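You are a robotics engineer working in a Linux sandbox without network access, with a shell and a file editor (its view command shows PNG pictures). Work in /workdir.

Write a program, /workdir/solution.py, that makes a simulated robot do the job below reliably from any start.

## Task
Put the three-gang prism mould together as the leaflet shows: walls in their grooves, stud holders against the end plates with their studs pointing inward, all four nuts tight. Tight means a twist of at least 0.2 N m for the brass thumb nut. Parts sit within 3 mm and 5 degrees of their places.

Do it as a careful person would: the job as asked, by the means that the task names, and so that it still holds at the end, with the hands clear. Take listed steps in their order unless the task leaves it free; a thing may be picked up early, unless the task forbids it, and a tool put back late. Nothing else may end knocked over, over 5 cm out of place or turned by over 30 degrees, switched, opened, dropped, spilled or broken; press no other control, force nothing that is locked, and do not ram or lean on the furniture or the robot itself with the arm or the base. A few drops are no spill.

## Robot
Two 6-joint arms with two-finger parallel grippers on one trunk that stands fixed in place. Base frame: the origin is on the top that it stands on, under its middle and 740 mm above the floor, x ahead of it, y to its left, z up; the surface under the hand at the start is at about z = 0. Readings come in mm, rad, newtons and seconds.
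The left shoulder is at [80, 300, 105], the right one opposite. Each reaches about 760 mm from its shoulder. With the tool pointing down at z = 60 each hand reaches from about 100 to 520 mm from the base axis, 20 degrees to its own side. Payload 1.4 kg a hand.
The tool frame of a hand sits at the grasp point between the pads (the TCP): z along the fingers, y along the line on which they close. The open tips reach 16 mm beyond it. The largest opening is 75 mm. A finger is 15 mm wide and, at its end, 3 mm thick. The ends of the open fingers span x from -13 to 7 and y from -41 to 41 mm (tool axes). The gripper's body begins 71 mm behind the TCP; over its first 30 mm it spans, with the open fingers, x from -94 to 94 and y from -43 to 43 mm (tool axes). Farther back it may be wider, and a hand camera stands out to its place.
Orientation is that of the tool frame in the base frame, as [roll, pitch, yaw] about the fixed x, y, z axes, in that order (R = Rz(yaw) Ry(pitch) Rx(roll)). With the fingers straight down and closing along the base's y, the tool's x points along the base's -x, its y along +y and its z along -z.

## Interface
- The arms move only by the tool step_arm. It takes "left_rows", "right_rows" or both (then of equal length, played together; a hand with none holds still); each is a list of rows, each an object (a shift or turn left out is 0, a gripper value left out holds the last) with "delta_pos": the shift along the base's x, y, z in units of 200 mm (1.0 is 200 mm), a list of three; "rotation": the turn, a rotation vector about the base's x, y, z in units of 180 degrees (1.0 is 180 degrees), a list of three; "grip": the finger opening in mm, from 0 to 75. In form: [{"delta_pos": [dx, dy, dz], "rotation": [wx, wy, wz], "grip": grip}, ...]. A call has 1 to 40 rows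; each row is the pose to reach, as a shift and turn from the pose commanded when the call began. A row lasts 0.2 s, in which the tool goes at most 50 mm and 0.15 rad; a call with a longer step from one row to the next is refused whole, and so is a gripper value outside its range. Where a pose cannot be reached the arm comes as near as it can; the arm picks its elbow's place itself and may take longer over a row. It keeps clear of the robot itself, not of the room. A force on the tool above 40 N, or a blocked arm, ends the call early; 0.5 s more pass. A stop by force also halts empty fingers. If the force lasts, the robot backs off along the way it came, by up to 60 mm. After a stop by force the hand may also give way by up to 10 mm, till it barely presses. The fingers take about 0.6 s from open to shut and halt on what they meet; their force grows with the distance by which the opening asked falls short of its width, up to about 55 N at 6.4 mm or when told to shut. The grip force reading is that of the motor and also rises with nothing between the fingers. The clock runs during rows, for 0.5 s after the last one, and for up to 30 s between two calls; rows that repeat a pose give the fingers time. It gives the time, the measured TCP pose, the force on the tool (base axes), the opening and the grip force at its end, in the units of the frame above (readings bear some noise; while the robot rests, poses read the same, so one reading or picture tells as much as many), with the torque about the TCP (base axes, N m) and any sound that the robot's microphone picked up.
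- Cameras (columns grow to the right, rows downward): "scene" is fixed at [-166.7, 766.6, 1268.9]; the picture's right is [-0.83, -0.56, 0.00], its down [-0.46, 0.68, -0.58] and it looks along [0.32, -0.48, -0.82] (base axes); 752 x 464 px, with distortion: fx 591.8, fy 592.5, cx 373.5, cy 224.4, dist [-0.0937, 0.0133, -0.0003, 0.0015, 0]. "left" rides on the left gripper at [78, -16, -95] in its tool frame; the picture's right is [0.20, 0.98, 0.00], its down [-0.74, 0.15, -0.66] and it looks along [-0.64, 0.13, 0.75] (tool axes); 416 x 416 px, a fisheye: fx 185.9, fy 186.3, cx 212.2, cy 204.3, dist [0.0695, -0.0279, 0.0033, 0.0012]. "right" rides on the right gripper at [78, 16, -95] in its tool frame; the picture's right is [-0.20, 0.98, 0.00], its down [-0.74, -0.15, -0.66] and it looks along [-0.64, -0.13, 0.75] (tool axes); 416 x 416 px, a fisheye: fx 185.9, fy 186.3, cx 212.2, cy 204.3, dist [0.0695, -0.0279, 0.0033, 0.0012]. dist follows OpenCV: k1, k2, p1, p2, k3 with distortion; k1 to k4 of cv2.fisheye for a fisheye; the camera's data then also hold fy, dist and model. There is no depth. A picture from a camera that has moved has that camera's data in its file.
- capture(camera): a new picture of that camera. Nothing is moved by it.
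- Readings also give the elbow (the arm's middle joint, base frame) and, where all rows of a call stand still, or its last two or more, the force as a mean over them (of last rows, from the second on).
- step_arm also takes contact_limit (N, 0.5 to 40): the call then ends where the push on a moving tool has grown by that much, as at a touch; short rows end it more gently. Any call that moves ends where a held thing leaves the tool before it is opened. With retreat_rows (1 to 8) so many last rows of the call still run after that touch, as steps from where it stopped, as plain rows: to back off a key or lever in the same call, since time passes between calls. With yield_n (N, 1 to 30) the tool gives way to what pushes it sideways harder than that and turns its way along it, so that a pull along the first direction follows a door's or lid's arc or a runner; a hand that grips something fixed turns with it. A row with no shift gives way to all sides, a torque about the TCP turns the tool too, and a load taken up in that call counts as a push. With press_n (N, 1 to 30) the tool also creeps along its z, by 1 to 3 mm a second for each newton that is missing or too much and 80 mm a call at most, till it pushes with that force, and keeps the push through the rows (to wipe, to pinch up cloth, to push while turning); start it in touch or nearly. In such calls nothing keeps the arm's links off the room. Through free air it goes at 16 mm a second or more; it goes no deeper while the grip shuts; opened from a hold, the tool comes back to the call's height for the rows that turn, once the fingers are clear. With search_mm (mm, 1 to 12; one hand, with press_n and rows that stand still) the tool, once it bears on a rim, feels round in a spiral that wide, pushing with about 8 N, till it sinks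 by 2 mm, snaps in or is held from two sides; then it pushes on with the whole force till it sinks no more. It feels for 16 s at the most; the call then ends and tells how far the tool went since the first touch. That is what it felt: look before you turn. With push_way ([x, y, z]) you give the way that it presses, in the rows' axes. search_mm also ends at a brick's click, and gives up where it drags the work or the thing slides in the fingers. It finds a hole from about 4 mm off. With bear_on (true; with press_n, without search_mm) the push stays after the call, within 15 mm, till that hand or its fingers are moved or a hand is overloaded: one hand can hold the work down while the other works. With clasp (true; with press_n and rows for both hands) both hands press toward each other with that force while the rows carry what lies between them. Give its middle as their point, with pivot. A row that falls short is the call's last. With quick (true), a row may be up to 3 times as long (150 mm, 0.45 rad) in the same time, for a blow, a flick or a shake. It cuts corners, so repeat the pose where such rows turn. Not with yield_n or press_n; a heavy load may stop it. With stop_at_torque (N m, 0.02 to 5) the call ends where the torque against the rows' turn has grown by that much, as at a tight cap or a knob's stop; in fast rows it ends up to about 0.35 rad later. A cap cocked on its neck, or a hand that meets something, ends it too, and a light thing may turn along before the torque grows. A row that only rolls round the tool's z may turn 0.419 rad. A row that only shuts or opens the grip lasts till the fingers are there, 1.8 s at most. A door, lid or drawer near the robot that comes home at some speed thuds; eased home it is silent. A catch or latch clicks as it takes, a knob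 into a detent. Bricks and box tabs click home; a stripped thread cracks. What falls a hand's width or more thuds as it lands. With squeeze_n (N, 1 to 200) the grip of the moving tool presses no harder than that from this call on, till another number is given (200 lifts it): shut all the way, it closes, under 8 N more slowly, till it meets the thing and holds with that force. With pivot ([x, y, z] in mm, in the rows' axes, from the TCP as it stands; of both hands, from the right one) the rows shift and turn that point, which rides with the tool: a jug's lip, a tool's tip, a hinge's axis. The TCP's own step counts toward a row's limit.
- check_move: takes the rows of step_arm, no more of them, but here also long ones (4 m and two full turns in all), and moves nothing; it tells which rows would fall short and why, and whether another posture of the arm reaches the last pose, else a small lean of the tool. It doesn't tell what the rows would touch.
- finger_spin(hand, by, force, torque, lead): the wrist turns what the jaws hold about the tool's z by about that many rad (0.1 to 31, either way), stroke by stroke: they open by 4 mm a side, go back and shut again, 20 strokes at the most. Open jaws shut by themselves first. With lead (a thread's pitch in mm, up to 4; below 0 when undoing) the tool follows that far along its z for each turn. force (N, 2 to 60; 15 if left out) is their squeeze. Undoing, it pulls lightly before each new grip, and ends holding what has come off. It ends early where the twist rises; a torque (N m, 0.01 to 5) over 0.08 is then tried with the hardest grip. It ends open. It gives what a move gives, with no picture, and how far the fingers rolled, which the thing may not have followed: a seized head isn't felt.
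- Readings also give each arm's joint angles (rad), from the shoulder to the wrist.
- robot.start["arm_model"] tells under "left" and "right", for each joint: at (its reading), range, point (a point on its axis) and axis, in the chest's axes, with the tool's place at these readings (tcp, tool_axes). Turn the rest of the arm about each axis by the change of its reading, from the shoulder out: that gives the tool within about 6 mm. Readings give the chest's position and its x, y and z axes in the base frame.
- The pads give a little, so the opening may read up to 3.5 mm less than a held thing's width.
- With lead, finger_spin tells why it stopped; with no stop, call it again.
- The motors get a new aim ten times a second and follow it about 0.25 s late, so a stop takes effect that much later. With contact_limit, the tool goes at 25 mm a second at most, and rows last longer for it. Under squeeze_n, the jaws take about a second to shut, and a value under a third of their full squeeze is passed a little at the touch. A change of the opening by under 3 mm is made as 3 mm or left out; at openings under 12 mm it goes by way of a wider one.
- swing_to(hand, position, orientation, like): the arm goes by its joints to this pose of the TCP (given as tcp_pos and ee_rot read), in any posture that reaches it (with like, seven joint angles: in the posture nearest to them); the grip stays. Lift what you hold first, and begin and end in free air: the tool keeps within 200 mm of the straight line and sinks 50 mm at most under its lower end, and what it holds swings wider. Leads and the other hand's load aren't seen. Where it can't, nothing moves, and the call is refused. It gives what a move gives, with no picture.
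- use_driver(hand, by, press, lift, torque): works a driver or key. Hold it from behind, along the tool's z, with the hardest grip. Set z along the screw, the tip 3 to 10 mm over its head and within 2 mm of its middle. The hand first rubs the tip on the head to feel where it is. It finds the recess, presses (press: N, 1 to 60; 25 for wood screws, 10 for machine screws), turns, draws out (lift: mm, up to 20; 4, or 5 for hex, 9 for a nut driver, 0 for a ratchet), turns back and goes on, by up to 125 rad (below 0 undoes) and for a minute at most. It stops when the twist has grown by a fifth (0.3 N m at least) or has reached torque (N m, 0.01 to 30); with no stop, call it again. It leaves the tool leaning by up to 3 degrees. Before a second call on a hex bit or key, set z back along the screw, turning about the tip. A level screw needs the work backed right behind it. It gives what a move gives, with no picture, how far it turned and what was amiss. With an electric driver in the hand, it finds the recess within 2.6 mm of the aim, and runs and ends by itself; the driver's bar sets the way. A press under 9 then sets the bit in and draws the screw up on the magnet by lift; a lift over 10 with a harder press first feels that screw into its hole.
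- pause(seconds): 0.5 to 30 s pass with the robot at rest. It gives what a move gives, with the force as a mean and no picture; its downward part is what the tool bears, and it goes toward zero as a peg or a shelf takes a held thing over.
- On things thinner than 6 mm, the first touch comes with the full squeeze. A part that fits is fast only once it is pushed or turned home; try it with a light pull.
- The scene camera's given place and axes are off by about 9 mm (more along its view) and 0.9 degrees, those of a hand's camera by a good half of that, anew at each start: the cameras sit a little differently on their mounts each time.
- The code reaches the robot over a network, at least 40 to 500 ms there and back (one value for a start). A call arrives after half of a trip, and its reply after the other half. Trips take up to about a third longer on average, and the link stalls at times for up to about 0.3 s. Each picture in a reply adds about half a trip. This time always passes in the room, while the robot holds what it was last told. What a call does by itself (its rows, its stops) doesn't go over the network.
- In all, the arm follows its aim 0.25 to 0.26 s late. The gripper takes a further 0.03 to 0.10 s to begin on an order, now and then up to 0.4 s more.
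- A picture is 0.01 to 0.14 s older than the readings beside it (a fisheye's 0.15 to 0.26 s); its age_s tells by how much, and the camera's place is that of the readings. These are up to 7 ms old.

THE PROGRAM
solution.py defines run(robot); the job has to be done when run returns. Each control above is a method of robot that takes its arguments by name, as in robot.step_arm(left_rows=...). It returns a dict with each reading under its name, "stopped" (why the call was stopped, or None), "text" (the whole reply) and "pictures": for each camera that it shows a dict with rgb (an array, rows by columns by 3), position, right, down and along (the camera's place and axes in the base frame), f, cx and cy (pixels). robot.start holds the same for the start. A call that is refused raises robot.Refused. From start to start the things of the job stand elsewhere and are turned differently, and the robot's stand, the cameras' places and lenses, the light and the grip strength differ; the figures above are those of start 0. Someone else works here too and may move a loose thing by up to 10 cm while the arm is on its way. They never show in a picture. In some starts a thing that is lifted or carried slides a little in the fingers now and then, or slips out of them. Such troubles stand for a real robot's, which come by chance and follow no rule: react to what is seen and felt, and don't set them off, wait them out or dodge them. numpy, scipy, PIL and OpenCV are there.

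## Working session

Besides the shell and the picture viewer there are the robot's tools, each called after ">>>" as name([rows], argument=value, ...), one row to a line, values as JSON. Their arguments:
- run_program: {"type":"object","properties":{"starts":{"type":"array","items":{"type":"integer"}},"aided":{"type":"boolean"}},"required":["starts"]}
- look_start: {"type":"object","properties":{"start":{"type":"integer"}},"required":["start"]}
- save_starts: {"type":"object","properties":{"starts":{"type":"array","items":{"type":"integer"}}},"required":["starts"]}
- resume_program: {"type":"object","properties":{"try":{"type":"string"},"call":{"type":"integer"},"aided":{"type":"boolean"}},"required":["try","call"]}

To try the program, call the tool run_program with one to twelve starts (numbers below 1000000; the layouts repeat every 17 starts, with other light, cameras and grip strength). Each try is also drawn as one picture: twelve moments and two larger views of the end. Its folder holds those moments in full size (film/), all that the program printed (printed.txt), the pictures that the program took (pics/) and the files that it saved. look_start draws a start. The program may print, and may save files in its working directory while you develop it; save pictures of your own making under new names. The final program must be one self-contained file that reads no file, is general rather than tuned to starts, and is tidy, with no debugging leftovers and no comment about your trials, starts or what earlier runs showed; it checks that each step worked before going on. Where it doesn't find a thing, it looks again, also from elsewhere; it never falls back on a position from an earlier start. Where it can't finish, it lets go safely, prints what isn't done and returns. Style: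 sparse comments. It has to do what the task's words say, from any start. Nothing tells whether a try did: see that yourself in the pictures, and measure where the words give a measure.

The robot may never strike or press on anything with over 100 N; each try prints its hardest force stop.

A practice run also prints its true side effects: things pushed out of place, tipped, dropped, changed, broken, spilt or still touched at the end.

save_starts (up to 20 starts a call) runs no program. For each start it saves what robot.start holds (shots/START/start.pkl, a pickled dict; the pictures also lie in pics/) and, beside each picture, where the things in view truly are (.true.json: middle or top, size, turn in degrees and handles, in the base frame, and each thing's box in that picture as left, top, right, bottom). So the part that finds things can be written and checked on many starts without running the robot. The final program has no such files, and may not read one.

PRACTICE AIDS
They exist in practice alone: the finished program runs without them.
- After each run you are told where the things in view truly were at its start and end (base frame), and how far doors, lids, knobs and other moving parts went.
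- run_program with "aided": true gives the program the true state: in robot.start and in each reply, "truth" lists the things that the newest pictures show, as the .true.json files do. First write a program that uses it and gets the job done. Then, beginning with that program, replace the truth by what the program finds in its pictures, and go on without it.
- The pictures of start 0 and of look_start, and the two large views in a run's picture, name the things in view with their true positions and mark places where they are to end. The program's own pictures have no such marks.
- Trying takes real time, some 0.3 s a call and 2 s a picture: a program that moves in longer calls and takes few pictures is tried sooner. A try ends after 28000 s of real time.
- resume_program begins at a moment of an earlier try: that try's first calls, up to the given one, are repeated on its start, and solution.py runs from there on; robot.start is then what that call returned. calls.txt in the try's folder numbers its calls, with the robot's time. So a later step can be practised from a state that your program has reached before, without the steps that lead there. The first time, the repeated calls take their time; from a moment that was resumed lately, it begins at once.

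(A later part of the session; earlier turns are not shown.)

```bash
cd /workdir; mkdir -p src; cat > src/a_geometry.py <<'EOF'
import cv2
import numpy as np
from scipy.spatial.transform import Rotation

X, Y, Z = np.eye(3)
DEG = np.pi / 180


# ---------------------------------------------------------------- geometry

def unit(v):
    return v / (np.linalg.norm(v, axis=-1, keepdims=True) + 1e-12)


def rot(vec):
    return Rotation.from_rotvec(vec).as_matrix()


def rotvec(R):
    return Rotation.from_matrix(R).as_rotvec()


def frame(pos=(0, 0, 0), turn=(0, 0, 0)):
    """A 4x4 pose from a position and a rotation vector or matrix."""
    T = np.eye(4)
    T[:3, :3] = turn if np.ndim(turn) == 2 else rot(np.array(turn, float))
    T[:3, 3] = pos
    return T


def flat_pose(x, y, z, yaw):
    return frame((x, y, z), Z * yaw)


def inv(T):
    return frame(-T[:3, :3].T @ T[:3, 3], T[:3, :3].T)


def apply(T, points):
    return np.asarray(points, float) @ T[:3, :3].T + T[:3, 3]


def shifted(T, d):
    return frame(T[:3, 3] + d, T[:3, :3])


def nudged(T, d):
    """T shifted by d[:3] and turned about its own origin by d[3:], in the outer axes."""
    return frame(T[:3, 3] + d[:3], rot(d[3:]) @ T[:3, :3])


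def gap(A, B):
    """The nudge that takes A to B."""
    return np.r_[B[:3, 3] - A[:3, 3], rotvec(B[:3, :3] @ A[:3, :3].T)]


def blend(A, B, t):
    return nudged(A, gap(A, B) * t)


def yaw_of(T):
    return np.arctan2(T[1, 0], T[0, 0])


def wrap(a, period=2 * np.pi):
    return (a + period / 2) % period - period / 2


def turn_angle(a, b, axis):
    """The angle about the axis that takes a towards b."""
    a = a - (a @ axis)[..., None] * axis
    b = b - (b @ axis)[..., None] * axis
    return np.arctan2(np.cross(a, b) @ axis, np.sum(a * b, -1))


def axis_turns(axis, angles):
    K = np.cross(np.eye(3), axis)
    a = np.asarray(angles)[..., None, None]
    return np.eye(3) + np.sin(a) * K + (1 - np.cos(a)) * (K @ K)


class Chain:
    """Kinematics of one arm: a turntable, three parallel pitch joints, a yaw and a roll joint."""

    def __init__(self, model, chest):
        self.used = [i for i, a in enumerate(model["axis"]) if np.any(a)]
        pick = lambda key: np.array(model[key], float)[self.used]
        self.at, self.range = pick("at"), pick("range")
        self.axis = unit(pick("axis")) @ chest[:3, :3].T
        self.point = apply(chest, pick("point"))
        u, _, vt = np.linalg.svd(np.array(model["tool_axes"]).T)
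        self.tool = chest @ frame(model["tcp"], u @ vt)
        a, p = self.axis, self.point
        self.wrist = p[5] + a[5] * ((p[4] - p[5]) @ a[5])

    def links(self, q):
        """The motion of each link from the model's posture; q may be a batch."""
        q = np.asarray(q, float)
        T = np.broadcast_to(np.eye(4), q.shape[:-1] + (4, 4))
        out = []
        for j in range(6):
            S = np.zeros_like(T)
            S[..., :3, :3] = axis_turns(self.axis[j], q[..., j] - self.at[j])
            S[..., :3, 3] = self.point[j] - S[..., :3, :3] @ self.point[j]
            S[..., 3, 3] = 1
            T = T @ S
            out.append(T)
        return out

    def forward(self, q):
        return self.links(q)[-1] @ self.tool

    def joints(self, q):
        """Points on the joints' axes, and the axes."""
        links = self.links(q)
        points = [L[..., :3, :3] @ p + L[..., :3, 3] for L, p in zip(links, self.point)]
        axes = [L[..., :3, :3] @ a for L, a in zip(links, self.axis)]
        return np.stack(points, -2), np.stack(axes, -2)

    def jacobian(self, q):
        points, axes = self.joints(q)
        return np.vstack([np.cross(axes, self.forward(q)[:3, 3] - points).T, axes.T])

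    def inverse(self, T):
        """Joint angles for a batch of poses, and the room left to full stretch (mm) and to the stops (rad)."""
        a, p = self.axis, self.point
        M = T @ inv(self.tool)
        R = M[..., :3, :3]
        wrist = R @ self.wrist + M[..., :3, 3]
        d1 = turn_angle(self.wrist - p[0], wrist - p[0], a[0])
        back = axis_turns(a[0], -d1)
        R = back @ R
        wrist = (back @ (wrist - p[0])[..., None])[..., 0] + p[0]
        roll = R @ a[5]
        side = np.sign(np.cross(a[4], a[5]) @ a[1])
        d5 = side * (np.arcsin(np.clip(roll @ a[1], -1, 1)) - np.arcsin(a[5] @ a[1]))
        R5 = axis_turns(a[4], d5)
        pitch = turn_angle(R5 @ a[5], roll, a[1])
        Rp = axis_turns(a[1], pitch)
        d6 = turn_angle(a[4], np.swapaxes(Rp @ R5, -1, -2) @ R @ a[4], a[5])
        reach = wrist - Rp @ (self.wrist - p[3]) - p[1]
        upper, fore = p[2] - p[1], p[3] - p[2]
        l1, l2, r = np.linalg.norm(upper), np.linalg.norm(fore), np.linalg.norm(reach, axis=-1)
        bend0 = turn_angle(upper, fore, a[1])
        d3 = np.sign(bend0) * np.arccos(np.clip((r * r - l1 * l1 - l2 * l2) / (2 * l1 * l2), -1, 1)) - bend0
        d2 = turn_angle(upper + axis_turns(a[1], d3) @ fore, reach, a[1])
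        q = self.at + np.stack([d1, d2, d3, pitch - d2 - d3, d5, d6], -1)
        middle = self.range.mean(1)
        q = middle + wrap(q - middle)
        return q, l1 + l2 - r, np.minimum(q - self.range[:, 0], self.range[:, 1] - q).min(-1)
EOF
cat > dev/load.py <<'EOF'
"""Executes the source pieces in one namespace."""
import glob, os
def load(ns, upto='zzz', src='/workdir/src'):
    for f in sorted(glob.glob(src+'/*.py')):
        if os.path.basename(f) <= upto:
            exec(compile(open(f).read(), f, 'exec'), ns)
EOF
cat > tmp/k.py <<'EOF'
import sys,pickle; sys.path.insert(0,'dev')
from load import load; load(globals())
np.set_printoptions(precision=3,suppress=True,linewidth=200)
st=pickle.load(open('shots/0/start.pkl','rb'))
for n in ['left','right']:
    c=Chain(st['arm_model'][n],frame((0,0,105)))
    rng=np.random.default_rng(0)
    q=c.at+rng.uniform(-.8,.8,(1000,6))
    q2,m1,m2=c.inverse(c.forward(q))
    print(np.abs(q2-q).max(0), apply(inv(c.tool),c.wrist), np.abs(c.forward(q2)-c.forward(q)).max())
DOWN=np.diag([-1.,1,-1])
c=Chain(st['arm_model']['left'],frame((0,0,105)))
for z in [30,80,130]:
  for tilt in [-45,-30,0,15,30,45]:
    best=[]
    for yaw in [0,30,60,90,120,150,180]:
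        R=rot(Z*yaw*DEG)@rot(Y*-tilt*DEG)@DOWN
        rs=np.arange(100,760,2.)
        T=np.array([frame((60+r,300,z),R) for r in rs])
        q,m1,m2=c.inverse(T); ok=(m1>5)&(m2>0.05)
        best.append((int(rs[ok].min()),int(rs[ok].max())) if ok.any() else None)
    print(z,tilt,best)
EOF
python3 tmp/k.py
```

```text
[3.142 0.233 0.115 5.141 0.83  3.142] [ -44.022   -0.004 -166.355] 0.0298216829361877
[3.142 0.235 0.128 5.193 0.83  3.142] [ -43.996    0.042 -166.277] 0.004611389699562096
30 -45 [(100, 178), (100, 200), (100, 282), (100, 460), (100, 602), (100, 212), None]
30 -30 [(100, 266), (100, 290), (100, 364), (100, 482), (100, 580), (100, 182), None]
30 0 [(100, 456), (100, 462), (100, 476), (100, 498), (100, 470), None, None]
30 15 [(100, 522), (100, 518), (100, 512), (100, 496), None, None, None]
30 30 [(100, 588), (100, 576), (100, 542), (112, 488), None, None, None]
30 45 [(126, 654), (100, 634), (110, 574), (262, 466), None, None, None]
80 -45 [None, None, (100, 166), (100, 418), (100, 590), (114, 212), None]
80 -30 [(100, 174), (100, 202), (100, 298), (100, 448), (100, 564), (118, 182), None]
80 0 [(100, 420), (100, 426), (100, 442), (100, 462), (100, 470), None, None]
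80 15 [(100, 500), (100, 498), (100, 490), (100, 460), None, None, None]
80 30 [(100, 570), (100, 558), (100, 522), (114, 446), None, None, None]
80 45 [(100, 638), (104, 618), (120, 556), (262, 410), None, None, None]
130 -45 [None, None, None, (254, 290), (152, 574), (154, 212), None]
130 -30 [None, None, None, (166, 378), (144, 542), (146, 182), None]
130 0 [(100, 360), (100, 366), (106, 380), (126, 402), (150, 424), None, None]
130 15 [(100, 474), (100, 468), (100, 444), (144, 394), None, None, None]
130 30 [(100, 544), (100, 532), (122, 496), (200, 364), None, None, None]
130 45 [(100, 616), (116, 596), (154, 532), None, None, None, None]
```

```bash
cd /workdir; cat > dev/exp.py <<'EOF'
# helpers for experiments (executed in the namespace of the source pieces)
import pickle, time
np.set_printoptions(precision=2, suppress=True, linewidth=200)
DOWN = np.diag([-1., 1, -1])
LOG = []
class XArm:
    def __init__(s, robot, name):
        s.r, s.n = robot, name
        s.chain = Chain(robot.start['arm_model'][name], frame((0, 0, 105)))
        s.take(robot.start); s.cmd = s.read.copy()
    def take(s, o):
        s.o = o
        s.read = frame(o[s.n+'_tcp_pos'], Rotation.from_euler('xyz', o[s.n+'_ee_rot']).as_matrix())
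        s.q = s.chain.inverse(s.read)[0]
    def rows(s, poses, grip=None, **kw):
        for i in range(0, len(poses), 20):
            rows = []
            for P in poses[i:i+20]:
                d = gap(s.cmd, P); r = dict(delta_pos=list(d[:3]/200), rotation=list(d[3:]/np.pi))
                if grip is not None: r['grip'] = grip
                rows.append(r)
            o = s.r.step_arm(**{s.n+'_rows': rows}, **kw)
            s.cmd = poses[i:i+20][-1]; s.take(o)
            LOG.append(dict(kind='go', arm=s.n, cmd=s.cmd, o={k: v for k, v in o.items() if k != 'pictures'}))
            if o['stopped']: print('STOPPED', o['stopped']); break
        return o
    def joint(s, T, grip=None):
        q0, q1 = s.chain.inverse(s.cmd)[0], s.chain.inverse(T)[0]
        n = 1
        while True:
            P = s.chain.forward(np.linspace(q0, q1, n+1))
            g = np.array([gap(a, b) for a, b in zip(P, P[1:])])
            if np.linalg.norm(g[:, :3], axis=1).max() < 40 and np.linalg.norm(g[:, 3:], axis=1).max() < 0.14: break
            n += 1
        return s.rows(list(P[1:]), grip)
    def line(s, T, grip=None, step=30, **kw):
        d = gap(s.cmd, T); n = int(max(1, np.ceil(np.linalg.norm(d[:3])/step), np.ceil(np.linalg.norm(d[3:])/0.12)))
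        return s.rows([blend(s.cmd, T, (i+1)/n) for i in range(n)], grip, **kw)
    def cap(s, cam=None, tag=''):
        o = s.r.capture(camera=cam or s.n)
        LOG.append(dict(kind='cap', arm=s.n, cam=cam or s.n, cmd=s.cmd, o=s.o, pic=o['pictures'][cam or s.n], tag=tag, truth=o.get('truth')))
        return o['pictures'][cam or s.n]
def save_log(robot):
    pickle.dump(dict(start=robot.start, log=LOG), open('log.pkl', 'wb'))
EOF
cat > solution.py <<'EOF'
import sys; sys.path.insert(0, '/workdir/dev')
from load import load; load(globals())
exec(open('/workdir/dev/exp.py').read())

def run(robot):
    t0 = time.time(); print(t0)
    tr = robot.start['truth']
    b = [t for t in tr if 'base' in t['name']][0]
    B = flat_pose(*b['centre'][:2], 0, (b['yaw']+90)*DEG)
    A = {n: XArm(robot, n) for n in ('left', 'right')}
    rng = np.random.default_rng(1)
    for n, a in A.items():
        s = 1 if n == 'left' else -1
        a.joint(frame((250, s*380, 170), rot(Z*s*0.4)@DOWN))
    A['left'].cap('scene')
    for n, a in A.items():
        s = 1 if n == 'left' else -1
        views = []
        while len(views) < 22:
            if len(views) < 14: p = apply(B, (rng.uniform(-110, 20), rng.uniform(-30, 170)*s, rng.uniform(120, 170)))
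            else: p = np.array((rng.uniform(180, 400), rng.uniform(200, 480)*s, rng.uniform(100, 170)))
            T = frame(p, rot(Z*rng.uniform(-2.5, 2.5))@rot(Y*rng.uniform(-.5, .5))@rot(X*rng.normal()*.15)@DOWN)
            q, m1, m2 = a.chain.inverse(T)
            if m1 > 5 and m2 > .1 and apply(T, (78, 0, -95))[2] > 150 and apply(inv(B), apply(T, (78, 0, -95)))[0] < 70: views.append((q, T))
        views = sorted(views[:14], key=lambda v: v[0][5]) + sorted(views[14:], key=lambda v: -v[0][5])
        for q, T in views:
            a.joint(T); a.cap(tag='view')
        for g in (40, 20, 0, 75):
            a.line(a.cmd, grip=g); a.line(a.cmd); a.cap(tag='grip')
        T = frame(apply(B, (-70, s*100, 110)), rot(Z*-s*.6)@rot(Y*-.15)@DOWN)
        a.joint(T); q0 = a.chain.inverse(T)[0]
        for k in [1, 2, 3, 4, 5, 6, 7, 8, 7, 6, 5, 4, 3, 2, 1, 0, -1, -2, -3, -4, -5, -4, -3, -2, -1, 0, 1, 2]:
            a.rows([a.chain.forward(q0+k*np.array([.003, .003, -.003, .005, .005, .005]))]); a.cap(tag='step')
        a.joint(frame((250, s*380, 170), rot(Z*s*0.4)@DOWN))
    print(time.time()-t0)
    save_log(robot)
EOF
```

```text
(no output)
```

>>> run_program(starts=[0,2,5,8], aided=true)

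```text
start 0: the program ran to its end; ended at 177 s after 231 calls; force stops 0; side effects: none; picture: runs/004_start0/film.png
truly, at the start (base frame, mm): studded base plate middle [385.0, -34.0, 34.0], turned -96.0 degrees; grooved end plate middle [460.0, 462.0, 20.0], turned 65.0 degrees; grooved end plate middle [245.0, 380.0, 20.0], turned -90.0 degrees; mould wall middle [199.0, 246.0, 20.0], turned -115.0 degrees; mould wall middle [278.0, 263.0, 20.0], turned -80.0 degrees; mould wall middle [338.0, 222.0, 20.0], turned -91.0 degrees; mould wall middle [442.0, 245.0, 20.0], turned 120.0 degrees; brass stud holder middle [244.0, -222.0, 28.0], turned -93.0 degrees; brass stud holder middle [241.0, -282.0, 28.0], turned -93.0 degrees; brass stud holder middle [238.0, -342.0, 28.0], turned -93.0 degrees; brass stud holder middle [316.0, -211.0, 28.0], turned 87.0 degrees; brass stud holder middle [313.0, -271.0, 28.0], turned 87.0 degrees; brass stud holder middle [310.0, -331.0, 28.0], turned 87.0 degrees; blue clamp bar middle [388.0, -407.0, 5.0], turned -91.0 degrees; blue clamp bar middle [295.0, -561.0, 5.0], turned 117.0 degrees; brass thumb nut middle [138.0, 49.0, 8.0], turned 83.0 degrees
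truly, at the end (base frame, mm): studded base plate middle [385.0, -34.0, 34.0], turned -96.0 degrees; grooved end plate middle [460.0, 462.0, 20.0], turned 65.0 degrees; grooved end plate middle [245.0, 380.0, 20.0], turned -90.0 degrees; mould wall middle [199.0, 246.0, 20.0], turned -115.0 degrees; mould wall middle [278.0, 263.0, 20.0], turned -80.0 degrees; mould wall middle [338.0, 222.0, 20.0], turned -91.0 degrees; mould wall middle [442.0, 245.0, 20.0], turned 120.0 degrees; brass stud holder middle [244.0, -222.0, 28.0], turned -93.0 degrees; brass stud holder middle [241.0, -282.0, 28.0], turned -93.0 degrees; brass stud holder middle [238.0, -342.0, 28.0], turned -93.0 degrees; brass stud holder middle [316.0, -211.0, 28.0], turned 87.0 degrees; brass stud holder middle [313.0, -271.0, 28.0], turned 87.0 degrees; brass stud holder middle [310.0, -331.0, 28.0], turned 87.0 degrees; blue clamp bar middle [388.0, -407.0, 5.0], turned -91.0 degrees; blue clamp bar middle [295.0, -561.0, 5.0], turned 117.0 degrees; brass thumb nut middle [138.0, 49.0, 8.0], turned 83.0 degrees
1798427475.9190161
164.8866515159607

start 2: the program ran to its end; ended at 188 s after 231 calls; force stops 0; side effects: none; picture: runs/004_start2/film.png
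truly, at the start (base frame, mm): studded base plate middle [366.0, -28.0, 34.0], turned -95.0 degrees; grooved end plate middle [260.0, 481.0, 20.0], turned 111.0 degrees; grooved end plate middle [332.0, 383.0, 20.0], turned 76.0 degrees; mould wall middle [242.0, 239.0, 20.0], turned -71.0 degrees; mould wall middle [312.0, 236.0, 20.0], turned -91.0 degrees; mould wall middle [379.0, 222.0, 20.0], turned -88.0 degrees; mould wall middle [512.0, 271.0, 20.0], turned 41.0 degrees; brass stud holder middle [270.0, -226.0, 28.0], turned -100.0 degrees; brass stud holder middle [259.0, -285.0, 28.0], turned -100.0 degrees; brass stud holder middle [248.0, -344.0, 28.0], turned -100.0 degrees; brass stud holder middle [343.0, -225.0, 28.0], turned 80.0 degrees; brass stud holder middle [333.0, -284.0, 28.0], turned 80.0 degrees; brass stud holder middle [322.0, -343.0, 28.0], turned 80.0 degrees; blue clamp bar middle [312.0, -446.0, 5.0], turned 76.0 degrees; blue clamp bar middle [416.0, -279.0, 5.0], turned 6.0 degrees; brass thumb nut middle [117.0, 81.0, 8.0], turned -120.0 degrees
truly, at the end (base frame, mm): studded base plate middle [366.0, -28.0, 34.0], turned -95.0 degrees; grooved end plate middle [332.0, 383.0, 20.0], turned 76.0 degrees; mould wall middle [242.0, 239.0, 20.0], turned -71.0 degrees; mould wall middle [312.0, 236.0, 20.0], turned -91.0 degrees; mould wall middle [379.0, 222.0, 20.0], turned -88.0 degrees; mould wall middle [512.0, 271.0, 20.0], turned 41.0 degrees; brass stud holder middle [270.0, -226.0, 28.0], turned -100.0 degrees; brass stud holder middle [259.0, -285.0, 28.0], turned -100.0 degrees; brass stud holder middle [248.0, -344.0, 28.0], turned -100.0 degrees; brass stud holder middle [343.0, -225.0, 28.0], turned 80.0 degrees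; brass stud holder middle [333.0, -284.0, 28.0], turned 80.0 degrees; brass stud holder middle [322.0, -343.0, 28.0], turned 80.0 degrees; blue clamp bar middle [312.0, -446.0, 5.0], turned 76.0 degrees; blue clamp bar middle [416.0, -279.0, 5.0], turned 6.0 degrees; brass thumb nut middle [117.0, 81.0, 8.0], turned -120.0 degrees; brass thumb nut middle [216.0, 22.0, 8.0], turned 70.0 degrees
1798427477.0224402
169.7390158176422

start 5: the program ran to its end; ended at 225 s after 231 calls; force stops 0; side effects: none; picture: runs/004_start5/film.png
truly, at the start (base frame, mm): studded base plate middle [366.0, -35.0, 34.0], turned -89.0 degrees; grooved end plate middle [298.0, 498.0, 20.0], turned 120.0 degrees; grooved end plate middle [415.0, 410.0, 20.0], turned 88.0 degrees; mould wall middle [187.0, 226.0, 20.0], turned -102.0 degrees; mould wall middle [297.0, 248.0, 20.0], turned -101.0 degrees; mould wall middle [370.0, 248.0, 20.0], turned -95.0 degrees; mould wall middle [466.0, 208.0, 20.0], turned -103.0 degrees; brass stud holder middle [311.0, -225.0, 28.0], turned -94.0 degrees; brass stud holder middle [307.0, -285.0, 28.0], turned -94.0 degrees; brass stud holder middle [303.0, -344.0, 28.0], turned -94.0 degrees; brass stud holder middle [384.0, -215.0, 28.0], turned 86.0 degrees; brass stud holder middle [380.0, -275.0, 28.0], turned 86.0 degrees; brass stud holder middle [410.0, -345.0, 20.0], turned 162.0 degrees; blue clamp bar middle [253.0, -431.0, 5.0], turned 96.0 degrees; blue clamp bar middle [275.0, -538.0, 5.0], turned -125.0 degrees; brass thumb nut middle [266.0, 122.0, 8.0], turned 89.0 degrees
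truly, at the end (base frame, mm): studded base plate middle [366.0, -35.0, 34.0], turned -89.0 degrees; grooved end plate middle [415.0, 410.0, 20.0], turned 88.0 degrees; mould wall middle [187.0, 226.0, 20.0], turned -102.0 degrees; mould wall middle [297.0, 248.0, 20.0], turned -101.0 degrees; mould wall middle [370.0, 248.0, 20.0], turned -95.0 degrees; mould wall middle [466.0, 208.0, 20.0], turned -103.0 degrees; brass stud holder middle [311.0, -225.0, 28.0], turned -94.0 degrees; brass stud holder middle [307.0, -285.0, 28.0], turned -94.0 degrees; brass stud holder middle [303.0, -344.0, 28.0], turned -94.0 degrees; brass stud holder middle [384.0, -215.0, 28.0], turned 86.0 degrees; brass stud holder middle [380.0, -275.0, 28.0], turned 86.0 degrees; brass stud holder middle [410.0, -345.0, 20.0], turned 162.0 degrees; blue clamp bar middle [253.0, -431.0, 5.0], turned 96.0 degrees; blue clamp bar middle [275.0, -538.0, 5.0], turned -125.0 degrees; brass thumb nut middle [266.0, 122.0, 8.0], turned 89.0 degrees; brass thumb nut middle [216.0, 36.0, 8.0], turned -38.0 degrees
1798427477.2434168
187.8845248222351

start 8: the program ran to its end; ended at 157 s after 231 calls; force stops 0; side effects: none; picture: runs/004_start8/film.png
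truly, at the start (base frame, mm): studded base plate middle [383.0, 91.0, 34.0], turned -93.0 degrees; grooved end plate middle [322.0, 568.0, 20.0], turned -109.0 degrees; grooved end plate middle [258.0, 482.0, 20.0], turned 71.0 degrees; mould wall middle [225.0, 271.0, 20.0], turned -106.0 degrees; mould wall middle [308.0, 332.0, 20.0], turned -91.0 degrees; mould wall middle [372.0, 332.0, 20.0], turned -75.0 degrees; mould wall middle [488.0, 482.0, 20.0], turned -48.0 degrees; brass stud holder middle [236.0, -183.0, 28.0], turned -83.0 degrees; brass stud holder middle [243.0, -243.0, 28.0], turned -83.0 degrees; brass stud holder middle [250.0, -302.0, 28.0], turned -83.0 degrees; brass stud holder middle [306.0, -160.0, 28.0], turned 97.0 degrees; brass stud holder middle [313.0, -219.0, 28.0], turned 97.0 degrees; brass stud holder middle [320.0, -279.0, 28.0], turned 97.0 degrees; blue clamp bar middle [326.0, -476.0, 5.0], turned 85.0 degrees; blue clamp bar middle [390.0, -381.0, 5.0], turned -89.0 degrees; brass thumb nut middle [163.0, 158.0, 8.0], turned 21.0 degrees
truly, at the end (base frame, mm): studded base plate middle [383.0, 91.0, 34.0], turned -93.0 degrees; grooved end plate middle [322.0, 568.0, 20.0], turned -109.0 degrees; grooved end plate middle [258.0, 482.0, 20.0], turned 71.0 degrees; mould wall middle [225.0, 271.0, 20.0], turned -106.0 degrees; mould wall middle [308.0, 332.0, 20.0], turned -91.0 degrees; mould wall middle [372.0, 332.0, 20.0], turned -75.0 degrees; mould wall middle [488.0, 482.0, 20.0], turned -48.0 degrees; brass stud holder middle [236.0, -183.0, 28.0], turned -83.0 degrees; brass stud holder middle [243.0, -243.0, 28.0], turned -83.0 degrees; brass stud holder middle [250.0, -302.0, 28.0], turned -83.0 degrees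; brass stud holder middle [306.0, -160.0, 28.0], turned 97.0 degrees; brass stud holder middle [313.0, -219.0, 28.0], turned 97.0 degrees; brass stud holder middle [320.0, -279.0, 28.0], turned 97.0 degrees; blue clamp bar middle [326.0, -476.0, 5.0], turned 85.0 degrees; blue clamp bar middle [390.0, -381.0, 5.0], turned -89.0 degrees; brass thumb nut middle [163.0, 158.0, 8.0], turned 21.0 degrees
1798427477.2202706
153.328280210495
```

```bash
cd /workdir; ls runs; tail -n 5 runs/00[4-7]*/printed.txt
```

```text
002_start12
003_start0
004_start0
004_start2
004_start5
004_start8
==> runs/004_start0/printed.txt <==
1798427475.9190161
164.8866515159607

==> runs/004_start2/printed.txt <==
1798427477.0224402
169.7390158176422

==> runs/004_start5/printed.txt <==
1798427477.2434168
187.8845248222351

==> runs/004_start8/printed.txt <==
1798427477.2202706
153.328280210495
```

```bash
cd /workdir; cat > tmp/f.py <<'EOF'
import sys,pickle; sys.path.insert(0,'dev')
from load import load; load(globals())
np.set_printoptions(precision=1,suppress=True,linewidth=200)
D=pickle.load(open('runs/004_start0/log.pkl','rb'))
for n in ['left']:
    c=Chain(D['start']['arm_model'][n],frame((0,0,105)))
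    st=[l for l in D['log'] if l['kind']=='cap' and l['tag']=='step' and l['arm']==n]
    q0=None
    for l in st:
        o=l['o']; T=frame(o[n+'_tcp_pos'],Rotation.from_euler('xyz',o[n+'_ee_rot']).as_matrix())
        q=c.inverse(T)[0]; qc=c.inverse(l['cmd'])[0]
        if q0 is None: q0=qc; print(q0*1000)
        print((qc-q0)*1000,(q-q0)*1000,(np.array(o[n+'_joint angles'])[c.used]-q0)*1000,o[n+'_contact_force'])
for s in [0,2,5,8]:
  D=pickle.load(open(f'runs/004_start{s}/log.pkl','rb'))
  for n in ['left','right']:
    c=Chain(D['start']['arm_model'][n],frame((0,0,105)))
    e=np.array([np.array(l['o'][n+'_joint angles'])[c.used]-c.inverse(l['cmd'])[0] for l in D['log'] if l['kind']=='cap' and l['tag']=='view' and l['arm']==n])*1000
    print(s,n,e.min(0),e.max(0),np.abs(e).mean(0))
EOF
python3 tmp/f.py
```

```text
[ 704.9  331.1 1482.7 1183.6 1591.   105.7]
[0. 0. 0. 0. 0. 0.] [-4.7 -8.4  8.4 -0.4 -9.1 -5.2] [ -4.9  -8.1   9.3  -0.6 -10.   -6.7] [-2.0, 2.7, -1.4]
[ 3.  3. -3.  5.  5.  5.] [-3.7 -2.9  1.8  1.2 -4.1 -6.2] [-2.9 -3.1  2.3  1.4 -4.  -6.7] [-1.7, 2.2, -0.3]
[ 6.  6. -6. 10. 10. 10.] [-1.9 -2.5 -2.3  5.5  1.1  2.5] [-1.9 -3.1 -0.7  5.4  1.   2.3] [-2.2, 2.1, 0.0]
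[ 9.  9. -9. 15. 15. 15.] [ 2.1 -0.4 -3.2 12.2  9.2  1.7] [ 2.1  0.9 -4.7 13.4  8.   2.3] [-2.2, 3.1, -1.7]
[ 12.  12. -12.  20.  20.  20.] [ 4.1  0.7 -4.7 13.2 13.4 10.6] [ 4.1  0.9 -4.7 13.4 13.   9.3] [-0.9, 1.9, -0.5]
[ 15.  15. -15.  25.  25.  25.] [ 6.9  7.  -7.9 20.  19.  16.5] [ 7.1  7.9 -9.7 20.4 20.  16.3] [-4.2, 5.6, -1.9]
[ 18.  18. -18.  30.  30.  30.] [  7.8   9.8 -12.1  21.4  19.1  17.4] [  9.1   8.9 -11.7  22.4  20.   18.3] [0.0, 1.3, -0.1]
[ 21.  21. -21.  35.  35.  35.] [ 14.   11.3 -14.1  28.7  29.9  29.7] [ 14.1  10.9 -12.7  29.4  29.   28.3] [-0.6, 2.3, -1.1]
[ 18.  18. -18.  30.  30.  30.] [ 14.4  13.7 -16.1  30.2  29.4  28.2] [ 14.1  12.9 -14.7  29.4  29.   28.3] [-2.3, 2.3, -1.9]
[ 15.  15. -15.  25.  25.  25.] [ 13.5  12.6 -15.1  28.2  28.8  29.1] [ 14.1  12.9 -14.7  27.4  29.   28.3] [-0.4, 0.4, -0.4]
[ 12.  12. -12.  20.  20.  20.] [ 10.8  12.6 -15.2  27.3  22.2  23.5] [ 11.1  12.9 -14.7  26.4  22.   21.3] [0.5, -0.9, 1.2]
[ 9.  9. -9. 15. 15. 15.] [ 10.8  12.6 -14.8  26.9  22.2  23.5] [ 11.1  12.9 -14.7  26.4  22.   21.3] [-0.3, 0.0, -0.4]
[ 6.  6. -6. 10. 10. 10.] [  8.7  11.9 -14.   16.4  13.4  15.3] [  7.1  10.9 -12.7  17.4  13.   13.3] [1.1, -2.3, 1.2]
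[ 3.  3. -3.  5.  5.  5.] [  8.5  11.7 -13.3  15.9  13.4  15.1] [  7.1  10.9 -12.7  17.4  13.   14.3] [1.2, -3.4, 0.8]
[0. 0. 0. 0. 0. 0.] [ 5.7 10.7 -7.8  7.1  3.8  7.2] [ 5.1 10.9 -7.7  6.4  4.   6.3] [2.9, -3.0, 0.8]
[-3. -3.  3. -5. -5. -5.] [ 2.5 11.3 -8.6  7.3  3.3  4. ] [ 4.1 10.9 -7.7  6.4  4.   4.3] [0.6, -1.5, 0.0]
[ -6.  -6.   6. -10. -10. -10.] [-2.3  8.3 -3.7 -2.6 -4.1 -4.8] [-1.9  8.9 -4.7 -1.6 -4.  -2.7] [4.7, -5.7, 1.6]
[ -9.  -9.   9. -15. -15. -15.] [-2.2 10.  -4.6 -1.3 -4.3 -4.7] [-1.9  8.9 -2.7 -1.6 -4.  -4.7] [2.0, -2.8, 0.6]
[-12. -12.  12. -20. -20. -20.] [ -7.5   2.4   5.  -11.3 -14.9 -13. ] [ -6.9   1.9   6.3 -12.6 -15.  -12.7] [0.3, -1.9, -0.4]
[-15. -15.  15. -25. -25. -25.] [ -7.3   2.6   4.7 -11.3 -14.9 -12.8] [ -6.9   0.9   6.3 -12.6 -15.  -12.7] [0.5, -2.1, 0.6]
[-18. -18.  18. -30. -30. -30.] [ -9.7  -5.3  13.8 -25.6 -17.1 -21.3] [ -9.9  -5.1  13.3 -24.6 -18.  -21.7] [1.0, -1.9, -0.5]
[-15. -15.  15. -25. -25. -25.] [-10.   -3.6  11.9 -23.5 -17.3 -21.6] [ -9.9  -5.1  13.3 -24.6 -17.  -19.7] [0.0, -0.4, -0.5]
[-12. -12.  12. -20. -20. -20.] [ -9.7  -5.3  13.8 -25.6 -17.1 -21.3] [ -9.9  -5.1  13.3 -24.6 -17.  -19.7] [2.1, -2.6, 1.8]
[ -9.  -9.   9. -15. -15. -15.] [ -9.1  -4.9  13.7 -21.8 -15.  -18.7] [ -9.9  -5.1  13.3 -21.6 -17.  -18.7] [-0.2, 0.7, -0.1]
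[ -6.  -6.   6. -10. -10. -10.] [ -8.   -3.7  10.1 -10.3 -15.6 -17.5] [ -8.9  -3.1   9.3 -10.6 -15.  -16.7] [-4.0, 4.3, -3.2]
[-3. -3.  3. -5. -5. -5.] [ -5.6  -4.1   9.7 -10.2 -11.9 -13. ] [ -4.9  -5.1   9.3 -10.6 -11.  -12.7] [0.3, 0.3, -0.2]
[0. 0. 0. 0. 0. 0.] [-3.6 -3.4  8.4 -5.  -4.4 -8.1] [-4.9 -3.1  8.3 -3.6 -4.  -7.7] [-1.9, 3.0, -2.1]
[ 3.  3. -3.  5.  5.  5.] [-1.2 -3.1  3.3  0.7  3.1  2.2] [-1.9 -3.1  2.3  1.4  1.   0.3] [-2.3, 3.3, -2.2]
0 left [ -7.  -16.7 -12.8 -18.6 -11.6  -8.7] [ 8.7 18.7 18.3 15.4 10.9  9.5] [ 5.2 11.3 10.7  8.9  7.1  6.1]
0 right [ -6.6 -14.3 -14.  -10.  -10.9 -12.1] [10.1 20.1 16.7 10.6 12.2 12. ] [ 3.8 10.7  9.5  6.4  6.1  7.2]
2 left [-12.2 -25.4 -22.4 -19.8 -12.  -14. ] [11.7 18.2 42.4 16.7  8.8 10.2] [ 5.3 11.  11.1  6.7  6.9  6.8]
2 right [ -9.  -22.8 -14.1 -18.1 -12.9 -13.9] [ 8.1 16.8 33.7 12.9 14.8 13.8] [ 4.7 10.4 13.7  9.   7.7  8.5]
5 left [ -8.3 -15.9 -25.4 -14.5 -11.3 -13.2] [13.3 30.5 19.3 15.8 13.3 14.2] [ 4.5 12.3 12.4  7.6  8.1  8.2]
5 right [ -7.5 -21.4 -17.9 -17.8  -9.8 -13.4] [11.5 23.  26.3 15.4 10.9 13.6] [ 4.6 10.6 11.1  7.   7.2  8.2]
8 left [-13.5 -19.2 -17.5 -16.  -11.1 -12.5] [12.6 14.2 20.9 23.1 13.  15.2] [5.5 8.6 9.6 8.3 7.7 4.6]
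8 right [ -5.7 -19.2 -14.3 -18.8 -11.6 -11.5] [11.2 15.7 27.3 11.7 10.3  8.5] [4.6 9.5 9.2 7.1 7.7 6.4]
```

```bash
cd /workdir; cat > tmp/g.py <<'EOF'
import sys,pickle; sys.path.insert(0,'dev')
from load import load; load(globals())
def grid(img,x0,y0,x1,y1,S,step=20,gamma=0.6):
    im=(255*(img[y0:y1,x0:x1]/255.)**gamma).astype(np.uint8)
    im=cv2.resize(im,None,fx=S,fy=S,interpolation=cv2.INTER_CUBIC)[...,::-1].copy()
    for x in range((x0+step-1)//step*step,x1,step):
        X_=int((x-x0+.5)*S); cv2.line(im,(X_,0),(X_,8),(0,255,255),1); cv2.putText(im,str(x),(X_-10,20),0,.4,(0,255,255))
        for y in range((y0+step-1)//step*step,y1,step): cv2.circle(im,(X_,int((y-y0+.5)*S)),1,(0,255,0),-1)
    for y in range((y0+step-1)//step*step,y1,step): cv2.putText(im,str(y),(0,int((y-y0+.5)*S)+4),0,.4,(0,255,255))
    return im
if __name__=='__main__':
  D=pickle.load(open('runs/004_start0/log.pkl','rb'))
  v=[l for l in D['log'] if l['kind']=='cap' and l['arm']=='right' and l['tag']=='view']
  med=np.mean([l['pic']['rgb'] for l in v],0)
  g=[l for l in D['log'] if l['kind']=='cap' and l['arm']=='right' and l['tag']=='grip']
  print([l['o']['right_gripper_width'] for l in g])
  cv2.imwrite('tmp/a.png',np.vstack([grid(med,90,160,370,350,5),grid(g[1]['pic']['rgb'],90,160,370,350,5)]))
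EOF
python3 tmp/g.py
```

```text
[39.9, 19.9, 0.0, 75.0]
```

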